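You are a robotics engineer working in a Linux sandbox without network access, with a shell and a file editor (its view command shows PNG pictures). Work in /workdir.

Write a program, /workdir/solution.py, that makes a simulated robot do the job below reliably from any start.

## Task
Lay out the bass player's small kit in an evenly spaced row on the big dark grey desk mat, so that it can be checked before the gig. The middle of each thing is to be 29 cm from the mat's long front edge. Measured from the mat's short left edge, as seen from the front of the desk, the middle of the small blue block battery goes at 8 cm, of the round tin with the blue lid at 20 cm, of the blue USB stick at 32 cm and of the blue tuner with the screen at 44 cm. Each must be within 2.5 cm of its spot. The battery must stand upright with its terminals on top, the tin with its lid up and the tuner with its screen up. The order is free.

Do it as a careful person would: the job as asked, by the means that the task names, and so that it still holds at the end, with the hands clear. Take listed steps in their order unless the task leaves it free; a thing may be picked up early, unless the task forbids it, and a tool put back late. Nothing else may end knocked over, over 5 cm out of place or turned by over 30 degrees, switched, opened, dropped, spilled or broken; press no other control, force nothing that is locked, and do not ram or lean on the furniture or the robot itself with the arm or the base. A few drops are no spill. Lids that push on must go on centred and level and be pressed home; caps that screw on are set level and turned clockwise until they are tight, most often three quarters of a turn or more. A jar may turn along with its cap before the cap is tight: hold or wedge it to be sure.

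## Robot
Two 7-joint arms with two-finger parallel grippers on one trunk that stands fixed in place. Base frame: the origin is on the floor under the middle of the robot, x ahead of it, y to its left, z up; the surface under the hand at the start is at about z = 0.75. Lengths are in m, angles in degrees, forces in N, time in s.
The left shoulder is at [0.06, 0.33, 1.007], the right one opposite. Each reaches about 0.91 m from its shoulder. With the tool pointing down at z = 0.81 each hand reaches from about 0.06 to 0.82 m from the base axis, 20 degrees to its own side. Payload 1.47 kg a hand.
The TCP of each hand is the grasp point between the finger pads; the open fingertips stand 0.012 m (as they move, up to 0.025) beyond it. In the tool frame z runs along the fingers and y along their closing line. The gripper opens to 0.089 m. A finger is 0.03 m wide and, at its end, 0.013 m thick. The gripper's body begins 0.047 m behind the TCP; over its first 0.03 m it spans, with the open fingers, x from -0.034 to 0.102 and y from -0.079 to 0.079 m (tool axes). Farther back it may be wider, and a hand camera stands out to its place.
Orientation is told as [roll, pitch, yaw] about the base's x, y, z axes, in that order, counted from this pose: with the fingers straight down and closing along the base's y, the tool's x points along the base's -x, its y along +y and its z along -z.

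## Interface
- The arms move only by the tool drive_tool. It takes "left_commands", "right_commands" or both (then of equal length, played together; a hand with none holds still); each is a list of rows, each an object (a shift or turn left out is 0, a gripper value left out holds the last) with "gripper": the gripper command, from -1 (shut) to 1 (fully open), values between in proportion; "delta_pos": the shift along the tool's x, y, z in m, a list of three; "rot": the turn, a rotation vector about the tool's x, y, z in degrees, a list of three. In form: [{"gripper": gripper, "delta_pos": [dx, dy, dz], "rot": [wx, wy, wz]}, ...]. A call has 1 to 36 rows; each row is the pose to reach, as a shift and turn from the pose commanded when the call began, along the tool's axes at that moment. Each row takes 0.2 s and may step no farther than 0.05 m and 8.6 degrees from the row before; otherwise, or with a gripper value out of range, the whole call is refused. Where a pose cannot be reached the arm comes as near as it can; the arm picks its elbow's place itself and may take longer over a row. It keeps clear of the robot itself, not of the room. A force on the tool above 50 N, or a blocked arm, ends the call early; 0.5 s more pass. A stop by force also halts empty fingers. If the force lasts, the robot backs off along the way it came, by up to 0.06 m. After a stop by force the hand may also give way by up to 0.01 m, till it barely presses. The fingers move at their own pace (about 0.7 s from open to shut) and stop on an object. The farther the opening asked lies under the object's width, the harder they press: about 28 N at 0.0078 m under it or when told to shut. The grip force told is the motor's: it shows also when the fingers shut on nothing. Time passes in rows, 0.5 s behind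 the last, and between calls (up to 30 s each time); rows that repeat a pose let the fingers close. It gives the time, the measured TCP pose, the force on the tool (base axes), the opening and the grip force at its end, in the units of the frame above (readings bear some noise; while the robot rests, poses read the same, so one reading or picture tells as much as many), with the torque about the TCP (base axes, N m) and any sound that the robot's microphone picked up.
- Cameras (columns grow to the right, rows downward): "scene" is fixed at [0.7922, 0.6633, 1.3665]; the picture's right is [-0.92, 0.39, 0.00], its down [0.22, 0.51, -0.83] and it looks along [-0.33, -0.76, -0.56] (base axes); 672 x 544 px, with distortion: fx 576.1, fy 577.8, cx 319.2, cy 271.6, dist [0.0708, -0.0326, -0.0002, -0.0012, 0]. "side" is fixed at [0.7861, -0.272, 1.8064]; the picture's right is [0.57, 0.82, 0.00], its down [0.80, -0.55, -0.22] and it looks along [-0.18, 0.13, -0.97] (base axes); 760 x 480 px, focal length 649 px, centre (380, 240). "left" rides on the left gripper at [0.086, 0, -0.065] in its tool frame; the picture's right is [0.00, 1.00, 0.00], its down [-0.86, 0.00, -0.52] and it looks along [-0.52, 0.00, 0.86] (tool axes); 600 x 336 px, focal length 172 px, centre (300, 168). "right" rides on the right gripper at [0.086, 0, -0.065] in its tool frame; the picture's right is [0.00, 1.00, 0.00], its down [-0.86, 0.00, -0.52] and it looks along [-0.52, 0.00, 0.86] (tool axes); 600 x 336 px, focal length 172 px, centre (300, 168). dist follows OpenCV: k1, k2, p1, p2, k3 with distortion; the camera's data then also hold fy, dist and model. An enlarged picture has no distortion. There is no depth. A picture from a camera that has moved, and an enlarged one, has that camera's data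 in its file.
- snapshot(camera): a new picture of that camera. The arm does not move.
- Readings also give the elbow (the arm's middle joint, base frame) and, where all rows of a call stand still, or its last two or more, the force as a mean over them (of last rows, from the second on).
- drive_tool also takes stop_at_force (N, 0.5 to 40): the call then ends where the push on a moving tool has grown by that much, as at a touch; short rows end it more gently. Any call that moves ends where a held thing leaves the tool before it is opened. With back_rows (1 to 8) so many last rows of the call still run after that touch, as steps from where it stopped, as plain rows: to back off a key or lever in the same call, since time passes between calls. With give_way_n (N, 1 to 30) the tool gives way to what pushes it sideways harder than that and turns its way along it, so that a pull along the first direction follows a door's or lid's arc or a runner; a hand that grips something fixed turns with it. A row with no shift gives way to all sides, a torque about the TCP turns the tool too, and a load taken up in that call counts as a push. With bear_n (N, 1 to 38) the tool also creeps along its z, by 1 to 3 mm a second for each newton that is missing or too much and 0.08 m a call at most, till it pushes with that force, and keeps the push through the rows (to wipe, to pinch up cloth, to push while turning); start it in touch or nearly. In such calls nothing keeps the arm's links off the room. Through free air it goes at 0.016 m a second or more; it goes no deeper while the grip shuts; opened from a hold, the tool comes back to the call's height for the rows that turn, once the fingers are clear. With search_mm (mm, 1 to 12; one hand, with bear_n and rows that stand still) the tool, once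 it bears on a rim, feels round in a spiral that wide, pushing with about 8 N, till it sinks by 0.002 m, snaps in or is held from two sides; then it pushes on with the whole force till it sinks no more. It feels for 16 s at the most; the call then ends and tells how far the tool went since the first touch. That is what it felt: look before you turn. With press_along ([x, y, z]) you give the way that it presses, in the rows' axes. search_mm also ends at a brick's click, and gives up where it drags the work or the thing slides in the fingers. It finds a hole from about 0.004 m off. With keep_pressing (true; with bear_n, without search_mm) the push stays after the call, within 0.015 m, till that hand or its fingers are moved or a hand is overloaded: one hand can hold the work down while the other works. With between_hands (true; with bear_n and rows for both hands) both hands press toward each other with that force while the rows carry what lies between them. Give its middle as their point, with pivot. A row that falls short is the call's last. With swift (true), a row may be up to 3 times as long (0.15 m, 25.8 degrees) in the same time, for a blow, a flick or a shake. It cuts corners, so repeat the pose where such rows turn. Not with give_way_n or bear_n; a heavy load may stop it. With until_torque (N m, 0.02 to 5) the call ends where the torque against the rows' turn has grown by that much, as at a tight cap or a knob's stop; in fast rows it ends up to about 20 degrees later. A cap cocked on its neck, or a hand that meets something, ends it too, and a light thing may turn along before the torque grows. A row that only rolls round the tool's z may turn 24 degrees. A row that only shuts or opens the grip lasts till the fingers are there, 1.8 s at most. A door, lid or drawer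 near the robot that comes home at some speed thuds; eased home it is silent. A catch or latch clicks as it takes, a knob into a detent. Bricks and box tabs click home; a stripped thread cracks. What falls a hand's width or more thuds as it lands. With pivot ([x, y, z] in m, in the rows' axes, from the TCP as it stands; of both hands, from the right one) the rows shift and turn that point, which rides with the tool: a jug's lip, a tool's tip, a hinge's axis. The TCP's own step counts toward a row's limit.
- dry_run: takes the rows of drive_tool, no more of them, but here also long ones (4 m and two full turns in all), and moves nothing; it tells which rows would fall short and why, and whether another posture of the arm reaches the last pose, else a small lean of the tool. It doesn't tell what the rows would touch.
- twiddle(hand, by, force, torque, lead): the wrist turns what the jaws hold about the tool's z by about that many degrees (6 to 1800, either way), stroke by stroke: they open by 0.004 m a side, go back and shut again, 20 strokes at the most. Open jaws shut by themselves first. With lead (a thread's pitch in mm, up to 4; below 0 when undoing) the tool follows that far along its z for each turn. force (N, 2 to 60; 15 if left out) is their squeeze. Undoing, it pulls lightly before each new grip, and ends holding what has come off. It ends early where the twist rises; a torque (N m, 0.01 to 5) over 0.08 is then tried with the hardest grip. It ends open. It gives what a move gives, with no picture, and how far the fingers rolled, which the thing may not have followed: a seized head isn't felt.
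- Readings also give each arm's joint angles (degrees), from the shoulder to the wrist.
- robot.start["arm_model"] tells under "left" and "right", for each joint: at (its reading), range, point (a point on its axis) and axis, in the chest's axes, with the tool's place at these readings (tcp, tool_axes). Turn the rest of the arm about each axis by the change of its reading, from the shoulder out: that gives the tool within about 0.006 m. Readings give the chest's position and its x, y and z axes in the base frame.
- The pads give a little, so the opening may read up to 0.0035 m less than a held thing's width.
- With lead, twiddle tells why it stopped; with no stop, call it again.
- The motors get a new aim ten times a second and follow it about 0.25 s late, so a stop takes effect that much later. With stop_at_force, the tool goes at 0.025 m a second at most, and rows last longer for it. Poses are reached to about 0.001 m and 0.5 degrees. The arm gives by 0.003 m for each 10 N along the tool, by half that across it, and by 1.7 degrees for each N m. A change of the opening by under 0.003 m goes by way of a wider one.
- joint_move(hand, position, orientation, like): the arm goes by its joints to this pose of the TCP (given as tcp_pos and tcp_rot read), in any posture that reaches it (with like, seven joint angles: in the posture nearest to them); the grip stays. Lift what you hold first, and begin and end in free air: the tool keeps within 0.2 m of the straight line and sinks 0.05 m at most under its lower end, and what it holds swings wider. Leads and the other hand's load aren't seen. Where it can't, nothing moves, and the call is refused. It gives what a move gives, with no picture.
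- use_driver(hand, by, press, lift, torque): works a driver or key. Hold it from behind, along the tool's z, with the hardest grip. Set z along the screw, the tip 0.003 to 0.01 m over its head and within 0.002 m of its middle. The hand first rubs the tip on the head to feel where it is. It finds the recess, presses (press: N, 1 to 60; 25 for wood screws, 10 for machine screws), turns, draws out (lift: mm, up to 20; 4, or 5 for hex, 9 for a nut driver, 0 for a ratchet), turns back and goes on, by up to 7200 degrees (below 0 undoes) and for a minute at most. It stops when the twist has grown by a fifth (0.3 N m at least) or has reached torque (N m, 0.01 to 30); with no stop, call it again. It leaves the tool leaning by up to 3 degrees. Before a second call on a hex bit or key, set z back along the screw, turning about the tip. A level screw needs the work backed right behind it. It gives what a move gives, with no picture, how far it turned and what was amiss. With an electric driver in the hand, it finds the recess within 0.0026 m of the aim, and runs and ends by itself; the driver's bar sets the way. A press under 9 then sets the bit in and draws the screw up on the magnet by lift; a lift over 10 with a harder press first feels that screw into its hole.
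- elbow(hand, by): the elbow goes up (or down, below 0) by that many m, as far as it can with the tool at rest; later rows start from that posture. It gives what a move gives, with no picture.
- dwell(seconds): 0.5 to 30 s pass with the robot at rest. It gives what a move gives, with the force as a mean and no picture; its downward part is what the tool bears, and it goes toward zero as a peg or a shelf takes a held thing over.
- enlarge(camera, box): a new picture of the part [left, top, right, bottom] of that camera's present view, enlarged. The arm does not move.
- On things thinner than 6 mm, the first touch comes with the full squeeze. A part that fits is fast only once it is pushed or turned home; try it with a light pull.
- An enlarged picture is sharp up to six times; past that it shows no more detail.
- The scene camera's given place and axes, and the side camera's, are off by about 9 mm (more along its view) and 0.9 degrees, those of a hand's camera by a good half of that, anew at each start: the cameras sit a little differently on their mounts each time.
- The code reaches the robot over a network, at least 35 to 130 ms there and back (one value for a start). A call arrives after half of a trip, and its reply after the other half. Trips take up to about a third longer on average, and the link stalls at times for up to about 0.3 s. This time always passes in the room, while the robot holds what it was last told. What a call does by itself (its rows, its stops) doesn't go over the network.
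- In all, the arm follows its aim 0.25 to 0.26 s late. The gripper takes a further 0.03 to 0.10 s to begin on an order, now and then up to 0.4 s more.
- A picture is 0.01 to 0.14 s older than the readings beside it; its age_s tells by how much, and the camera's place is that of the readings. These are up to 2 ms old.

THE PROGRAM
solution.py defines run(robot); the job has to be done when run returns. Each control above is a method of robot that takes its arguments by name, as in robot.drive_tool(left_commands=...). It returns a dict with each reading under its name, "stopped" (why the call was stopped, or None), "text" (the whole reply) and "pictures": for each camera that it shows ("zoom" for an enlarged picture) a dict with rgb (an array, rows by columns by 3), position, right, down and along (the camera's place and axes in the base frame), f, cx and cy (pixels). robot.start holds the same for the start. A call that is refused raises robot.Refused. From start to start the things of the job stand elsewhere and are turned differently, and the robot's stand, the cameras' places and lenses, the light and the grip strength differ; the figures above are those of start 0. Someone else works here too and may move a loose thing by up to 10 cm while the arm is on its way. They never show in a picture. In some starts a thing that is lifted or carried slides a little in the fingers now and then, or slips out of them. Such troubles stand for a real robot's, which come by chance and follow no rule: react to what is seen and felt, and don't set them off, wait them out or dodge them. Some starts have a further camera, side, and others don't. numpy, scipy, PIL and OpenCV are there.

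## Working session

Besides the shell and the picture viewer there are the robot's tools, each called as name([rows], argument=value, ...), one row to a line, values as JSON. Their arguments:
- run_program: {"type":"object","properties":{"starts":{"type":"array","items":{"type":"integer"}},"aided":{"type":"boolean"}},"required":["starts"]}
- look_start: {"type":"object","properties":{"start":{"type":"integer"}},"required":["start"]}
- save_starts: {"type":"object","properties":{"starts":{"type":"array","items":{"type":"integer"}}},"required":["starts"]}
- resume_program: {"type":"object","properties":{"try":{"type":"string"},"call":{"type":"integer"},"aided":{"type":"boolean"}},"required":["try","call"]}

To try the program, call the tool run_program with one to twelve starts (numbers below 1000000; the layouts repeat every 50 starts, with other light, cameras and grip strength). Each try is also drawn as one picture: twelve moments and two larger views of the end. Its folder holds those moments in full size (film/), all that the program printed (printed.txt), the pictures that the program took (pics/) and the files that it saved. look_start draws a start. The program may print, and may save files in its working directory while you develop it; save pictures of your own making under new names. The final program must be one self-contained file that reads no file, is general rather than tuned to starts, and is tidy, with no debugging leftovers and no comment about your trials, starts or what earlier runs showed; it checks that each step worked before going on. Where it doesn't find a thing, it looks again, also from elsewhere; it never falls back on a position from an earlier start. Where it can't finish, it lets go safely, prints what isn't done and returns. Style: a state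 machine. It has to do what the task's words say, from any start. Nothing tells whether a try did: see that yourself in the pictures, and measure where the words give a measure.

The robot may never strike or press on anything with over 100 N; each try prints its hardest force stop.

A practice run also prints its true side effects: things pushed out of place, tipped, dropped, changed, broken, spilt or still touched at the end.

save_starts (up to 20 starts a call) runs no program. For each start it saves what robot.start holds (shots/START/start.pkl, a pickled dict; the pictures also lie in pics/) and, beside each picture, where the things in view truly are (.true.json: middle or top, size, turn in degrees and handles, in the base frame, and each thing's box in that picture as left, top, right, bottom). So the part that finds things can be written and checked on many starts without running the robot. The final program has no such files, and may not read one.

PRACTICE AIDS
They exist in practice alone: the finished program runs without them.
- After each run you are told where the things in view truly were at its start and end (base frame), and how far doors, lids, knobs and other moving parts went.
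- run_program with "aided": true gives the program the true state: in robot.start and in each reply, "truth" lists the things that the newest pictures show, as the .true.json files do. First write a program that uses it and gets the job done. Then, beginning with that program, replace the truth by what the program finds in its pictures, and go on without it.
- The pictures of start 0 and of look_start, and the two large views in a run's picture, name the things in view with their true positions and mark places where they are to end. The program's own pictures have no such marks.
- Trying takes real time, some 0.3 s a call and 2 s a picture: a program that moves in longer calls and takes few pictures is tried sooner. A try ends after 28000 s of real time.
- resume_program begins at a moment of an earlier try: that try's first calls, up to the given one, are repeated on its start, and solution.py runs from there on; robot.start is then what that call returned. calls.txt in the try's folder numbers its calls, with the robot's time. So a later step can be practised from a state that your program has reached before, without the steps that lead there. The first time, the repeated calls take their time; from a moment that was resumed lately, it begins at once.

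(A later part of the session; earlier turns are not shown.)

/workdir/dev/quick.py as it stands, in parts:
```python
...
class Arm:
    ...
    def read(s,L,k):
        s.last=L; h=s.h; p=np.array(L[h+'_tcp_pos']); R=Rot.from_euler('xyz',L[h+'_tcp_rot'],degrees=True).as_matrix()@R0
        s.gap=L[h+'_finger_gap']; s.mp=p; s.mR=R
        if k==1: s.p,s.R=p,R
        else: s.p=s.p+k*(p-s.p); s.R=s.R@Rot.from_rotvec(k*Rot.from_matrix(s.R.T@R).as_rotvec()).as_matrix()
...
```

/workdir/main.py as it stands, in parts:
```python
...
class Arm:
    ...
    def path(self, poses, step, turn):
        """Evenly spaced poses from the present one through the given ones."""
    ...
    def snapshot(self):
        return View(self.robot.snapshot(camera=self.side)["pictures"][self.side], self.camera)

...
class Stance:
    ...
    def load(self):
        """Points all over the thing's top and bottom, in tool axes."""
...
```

View /workdir/v/final_new.png

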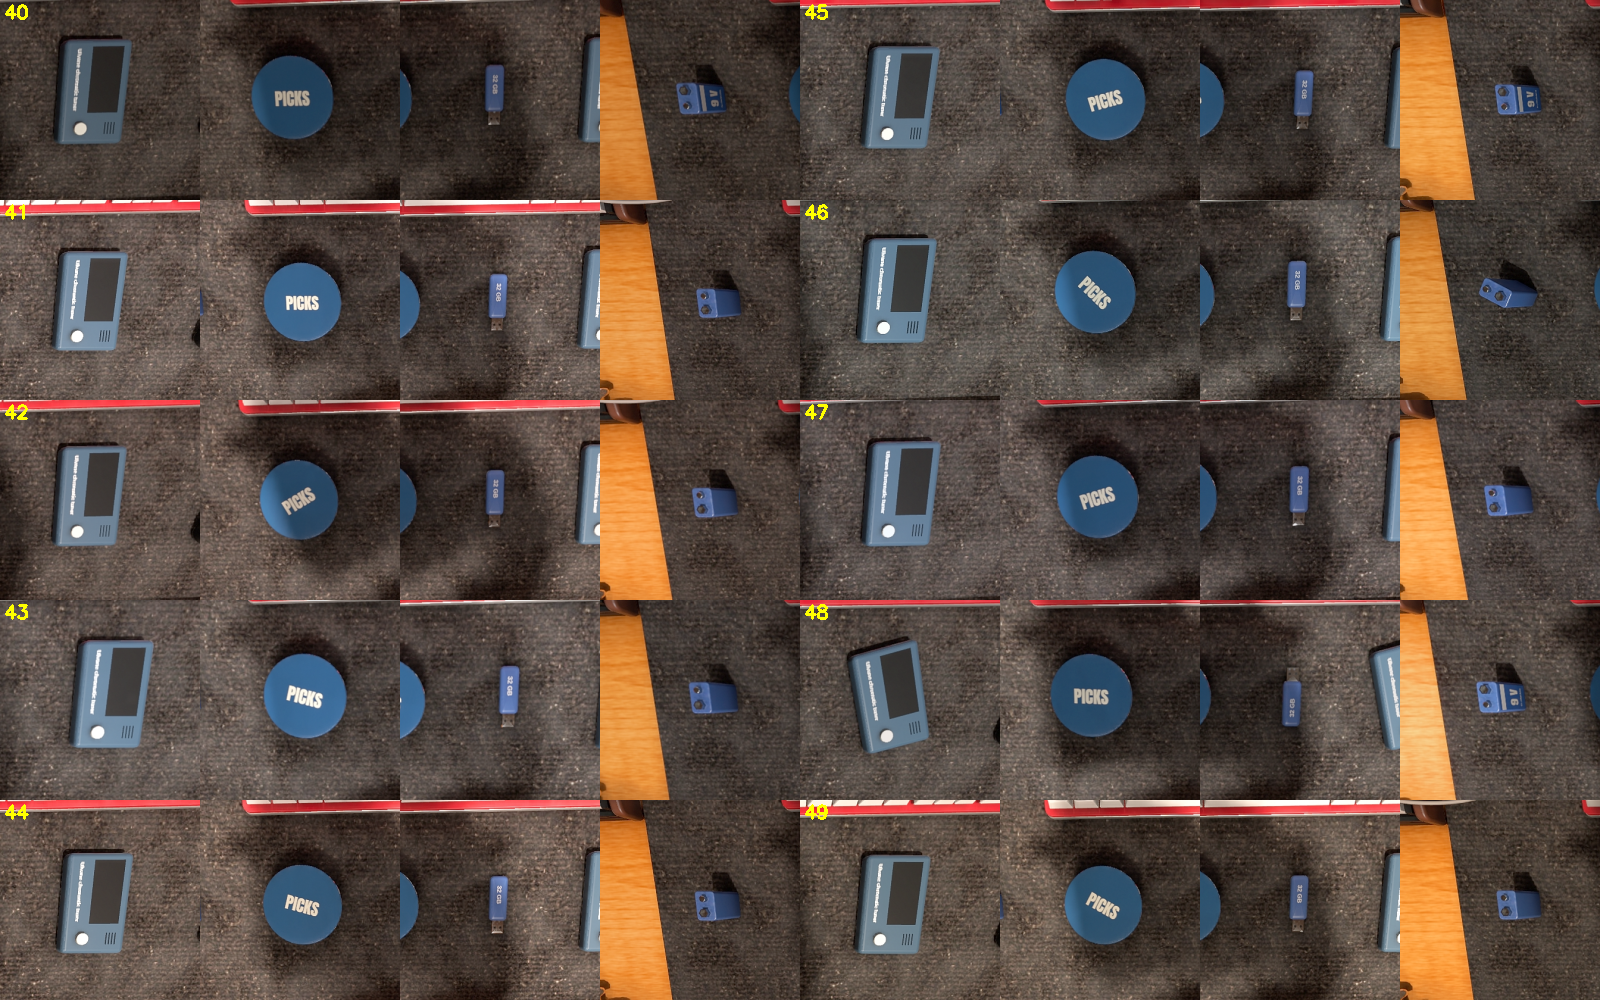

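View /workdir/v/final_old.png

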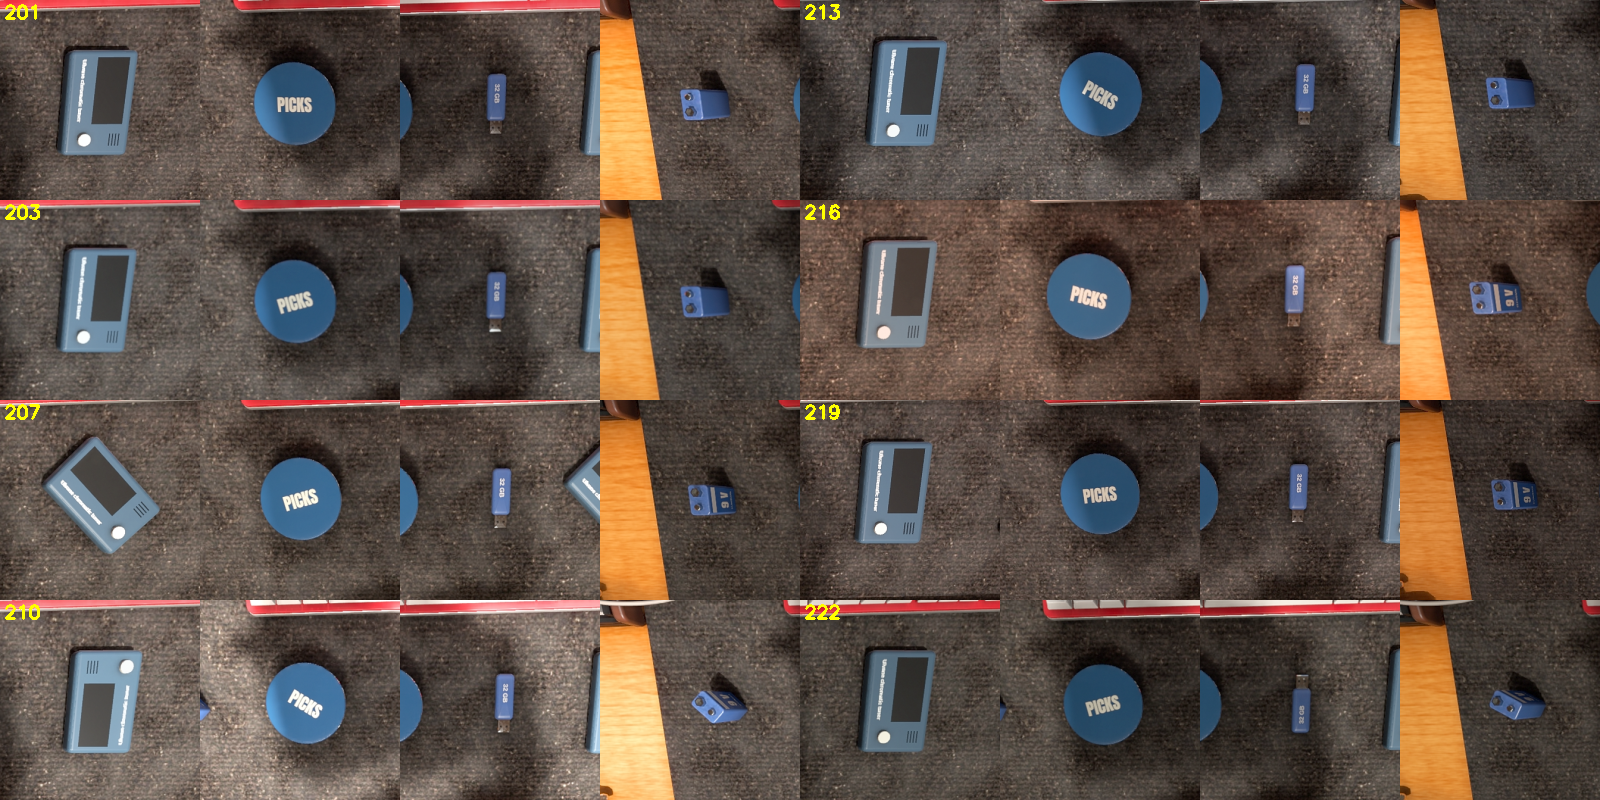

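```bash
cd /workdir && cat > /tmp/mont2.py <<'E'
import sys,glob,cv2,numpy as np,os
d,a,out=sys.argv[1],int(sys.argv[2]),sys.argv[3]
fs=sorted(glob.glob(d+'/pics/*_zoom.png'))[a:]
ims=[]
for f in fs:
    im=cv2.imread(f); im=np.uint8(255*(im/255)**0.75); im=cv2.resize(im,(300,168),interpolation=cv2.INTER_AREA)
    cv2.putText(im,os.path.basename(f)[:3],(4,18),0,0.6,(0,255,255),2); ims.append(im)
while len(ims)%5: ims.append(np.zeros_like(ims[0]))
cv2.imwrite(out,np.vstack([np.hstack(ims[i:i+5]) for i in range(0,len(ims),5)]))
print(len(fs))
E
python /tmp/mont2.py runs/029_start45 0 v/s45.png; python /tmp/mont2.py runs/029_start47 0 v/s47.png; cmp solution.py main.py && echo clean
```

```text
20
41
clean
```

View /workdir/v/s45.png

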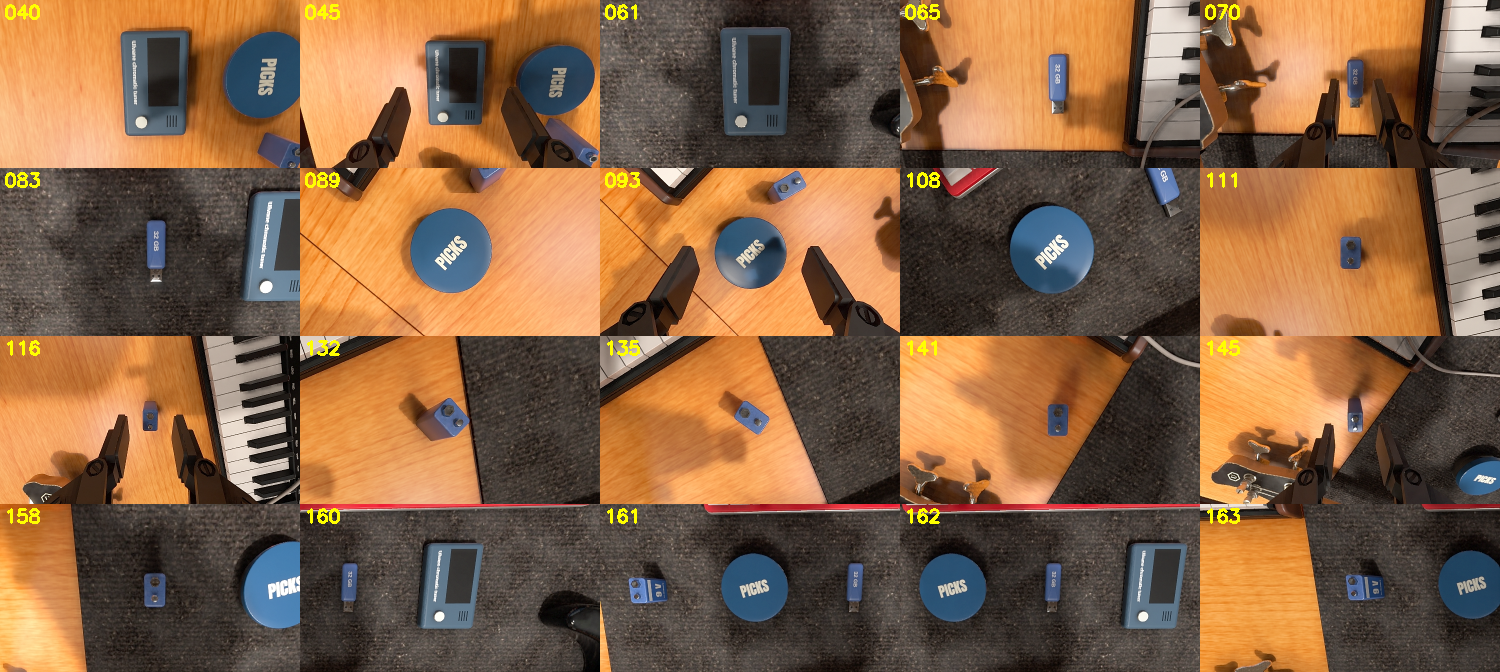

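View /workdir/v/s47.png

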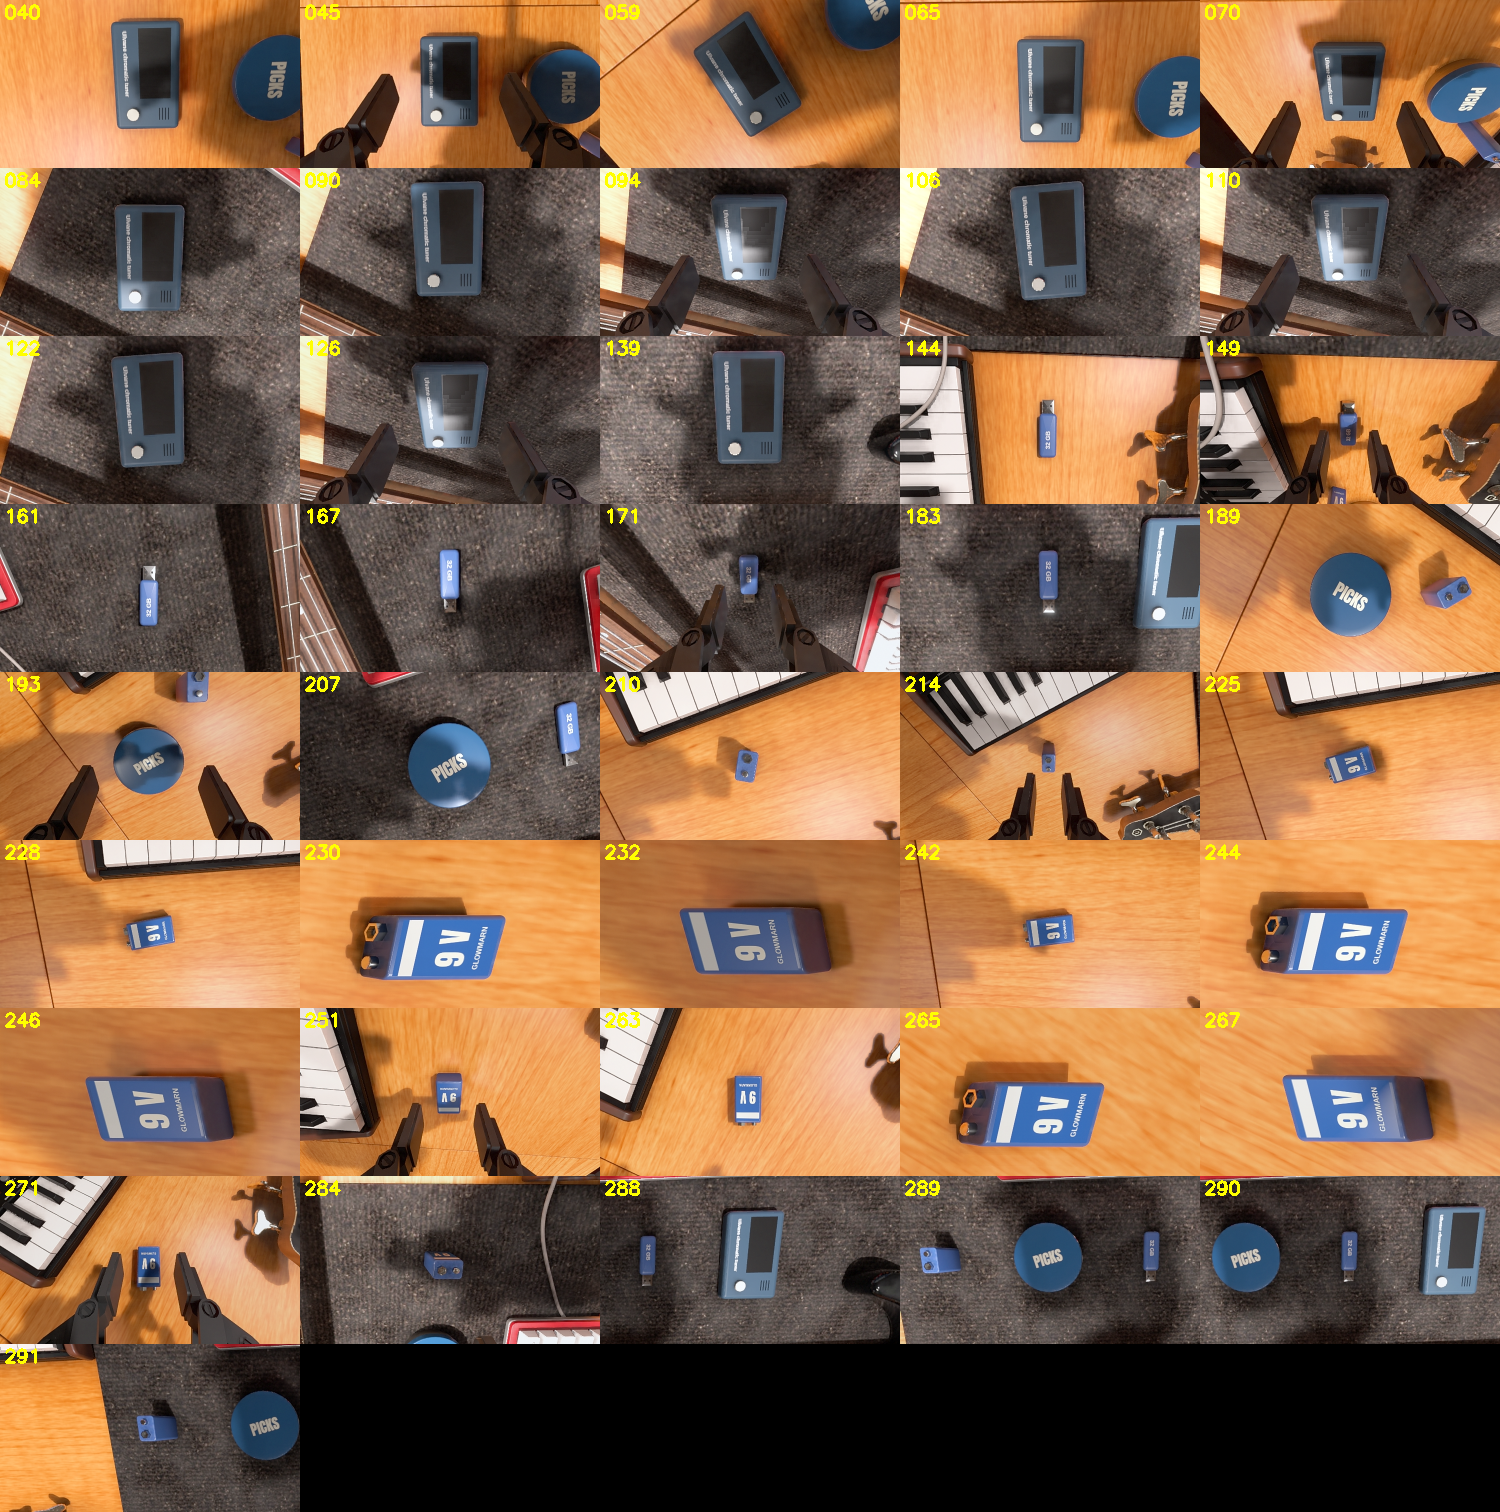

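```bash
cd /workdir && ls runs/029_start45/pics | grep png | sed -n '115,135p' | tr '\n' ' '; sed -n '92,116p' runs/029_start45/calls.txt | cut -c1-220; cat > /tmp/m3.py <<'E'
import glob,cv2,numpy as np,os,json
fs=[f for f in sorted(glob.glob('/workdir/runs/029_start45/pics/*.png')) if 117<=int(os.path.basename(f)[:3])<=131]
ims=[]
for f in fs:
    im=cv2.imread(f); im=np.uint8(255*(im/255)**0.7); im=cv2.resize(im,(500,280),interpolation=cv2.INTER_AREA)
    cv2.putText(im,os.path.basename(f),(4,18),0,0.6,(0,255,255),2); ims.append(im)
    j=f[:-4]+'.json'
    if os.path.exists(j): print(os.path.basename(f), json.load(open(j)).get('position'))
while len(ims)%3: ims.append(np.zeros_like(ims[0]))
cv2.imwrite('/workdir/v/s45b.png',np.vstack([np.hstack(ims[i:i+3]) for i in range(0,len(ims),3)]))
E
python /tmp/m3.py
```

```text
92 190.9 s drive_tool
93 192.4 s drive_tool
94 192.5 s enlarge
95 195.8 s drive_tool
96 197.6 s drive_tool
97 199.2 s drive_tool
98 203.1 s drive_tool
99 204.2 s drive_tool
100 205.8 s drive_tool
101 208.8 s drive_tool
102 210.2 s drive_tool
103 211.4 s drive_tool
104 213.0 s drive_tool
105 215.4 s joint_move
106 219.3 s drive_tool
107 219.4 s snapshot
108 219.8 s enlarge
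109 221.9 s drive_tool
110 222.0 s snapshot
111 222.3 s enlarge
112 226.2 s drive_tool
113 227.7 s joint_move
114 231.8 s drive_tool
115 231.9 s snapshot
116 232.2 s enlarge
131_left.png [0.6736, 0.1095, 0.9829]
```

View /workdir/v/s45b.png

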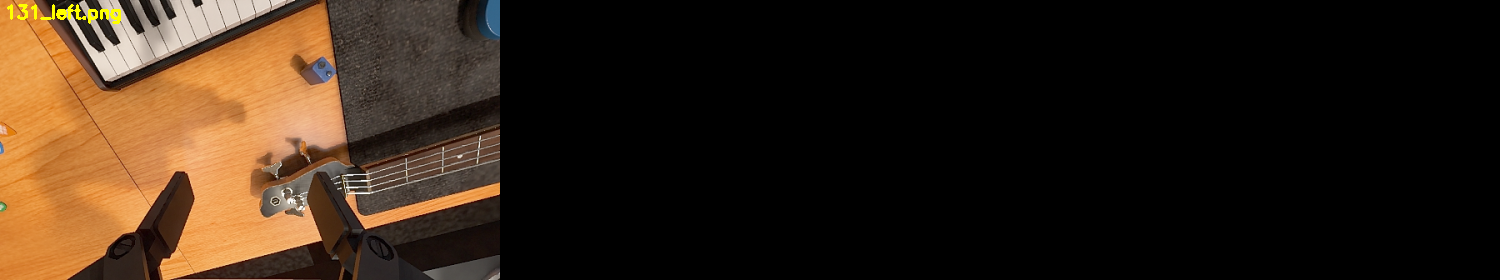

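```bash
cd /workdir && cp solution.py main_v029.py && cp -r src src_v029 && cat > solution.py <<'E'
import cv2, numpy as np
def run(robot):
    s = robot.start
    print({k: s[k] for k in ("left_tcp_pos", "left_tcp_rot", "left_finger_gap", "left_contact_force", "stopped")})
    r = robot.snapshot(camera="left")
    print([t for t in r.get("truth", []) if "battery" in str(t)[:200]])
    robot.enlarge(camera="left", box=[200, 150, 400, 330])
    robot.snapshot(camera="scene")
E
```

```text
(no output)
```

resume_program(try="029_start45", call=99, aided=true)

```text
start 45: the program ran to its end; ended at 202 s after 3 calls; force stops 0; side effects: block battery tipped; picture: runs/030_start45/film.png
truly, at the start (base frame, m): block battery middle [0.673, 0.198, 0.774], turned 75.0 degrees; desk mat top [0.66, -0.3, 0.755], turned -90.0 degrees; pick tin middle [0.65, 0.27, 0.76], turned -90.0 degrees; usb stick middle [0.68, 0.05, 0.754], turned -90.0 degrees; chromatic tuner middle [0.546, 0.263, 0.758], turned -90.0 degrees; pick middle [0.651, 0.635, 0.751], turned 112.0 degrees; pick middle [0.685, 0.658, 0.751], turned 9.0 degrees; slop bowl middle [0.67, 0.805, 0.779], turned -90.0 degrees; e tuning key middle [0.458, 0.049, 0.773], turned to -0.0 degrees (shut 0.0, open 540.0); pick middle [0.746, 0.546, 0.75], turned 147.0 degrees; a tuning key middle [0.469, 0.101, 0.773], turned to -0.0 degrees (shut 0.0, open 540.0); saucer middle [0.795, 0.675, 0.758], turned -90.0 degrees; pick middle [0.759, 0.504, 0.75], turned -36.0 degrees; g tuning key middle [0.569, 0.057, 0.773], turned to 0.0 degrees (shut 0.0, open 540.0); e string middle [0.486, -0.442, 0.81], slid to -0.0 (shut 0.0, open 0.002); a string middle [0.501, -0.441, 0.81],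 slid to -0.0 (shut 0.0, open 0.002)
truly, at the end (base frame, m): block battery middle [0.681, -0.034, 0.764], turned 9.0 degrees; desk mat top [0.66, -0.3, 0.755], turned -90.0 degrees; pick tin middle [0.667, -0.22, 0.765], turned -76.0 degrees; usb stick middle [0.669, -0.338, 0.759], turned 179.0 degrees; chromatic tuner middle [0.667, -0.458, 0.763], turned 179.0 degrees; high c piano key middle [0.798, 0.007, 0.777], slid to -0.0 (shut 0.0, open 0.006); g tuning key middle [0.569, 0.057, 0.773], turned to 0.0 degrees (shut 0.0, open 540.0); treble b piano key middle [0.792, 0.024, 0.777], slid to -0.0 (shut 0.0, open 0.006); pick tin lid middle [0.667, -0.22, 0.774], turned -76.0 degrees; control key middle [0.769, -0.185, 0.782], slid to -0.0 (shut 0.0, open 0.004); treble a piano key middle [0.792, 0.044, 0.777], slid to -0.0 (shut 0.0, open 0.006); treble a sharp piano key middle [0.813, 0.033, 0.781], slid to -0.0 (shut 0.0, open 0.006); treble g piano key middle [0.792, 0.064, 0.777], slid to -0.0 (shut 0.0, open 0.006); system key middle [0.769, -0.209, 0.782], slid to -0.0 (shut 0.0, open 0.004); shift key middle [0.788, -0.194, 0.782], slid to -0.0 (shut 0.0, open 0.004); treble g sharp piano key middle [0.813, 0.054, 0.781], slid to -0.0 (shut 0.0, open 0.006)
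truly, parts that move: e tuning key turns from 0 (shut) to 540 (open) degrees: -0 at the start, -0 to -0 on the way, -0 at the end; a tuning key turns from 0 (shut) to 540 (open) degrees: -0 at the start, -0 to -0 on the way, -0 at the end; g tuning key turns from 0 (shut) to 540 (open) degrees: 0 at the start, 0 to 0 on the way, 0 at the end; e string slides from 0 (shut) to 2 (open) mm: -0 at the start, -0 to -0 on the way, -0 at the end; a string slides from 0 (shut) to 2 (open) mm: -0 at the start, -0 to -0 on the way, -0 at the end; d string slides from 0 (shut) to 2 (open) mm: 0 at the start, 0 to 0 on the way, 0 at the end; neck pickup knob turns from 0 (shut) to 300 (open) degrees: 300 at the start, 300 to 300 on the way, 300 at the end; g string slides from 0 (shut) to 2 (open) mm: 0 at the start, 0 to 0 on the way, 0 at the end
{'left_tcp_pos': [0.6649, -0.0618, 0.8027], 'left_tcp_rot': [-0.2, 19.9, -171.6], 'left_finger_gap': 0.0056, 'left_contact_force': [-0.4, -0.4, 0.0], 'stopped': None}
[{'name': 'block battery', 'centre': [0.681, -0.034, 0.764], 'size': [0.026, 0.018, 0.048], 'yaw': 9.0, 'tilt': 90, 'foot_top_z': [0.755, 0.772]}]
```

```bash
cd /workdir && cp main_v029.py solution.py && ls runs | tail -2 && ls runs/030_start45/pics | tail -8
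```

```text
029_start49
030_start45
124_left.json
124_left.png
125_zoom.json
125_zoom.png
126_scene.json
126_scene.png
```

```bash
cd /workdir && cmp solution.py main_v029.py && cmp solution.py main.py && python -c "import ast;ast.parse(open('solution.py').read());print('restored, parses')" && grep -nE "open\(|pickle|truth|imwrite|np\.(load|save)" solution.py; wc -l solution.py
```

```text
restored, parses
1564 solution.py
```

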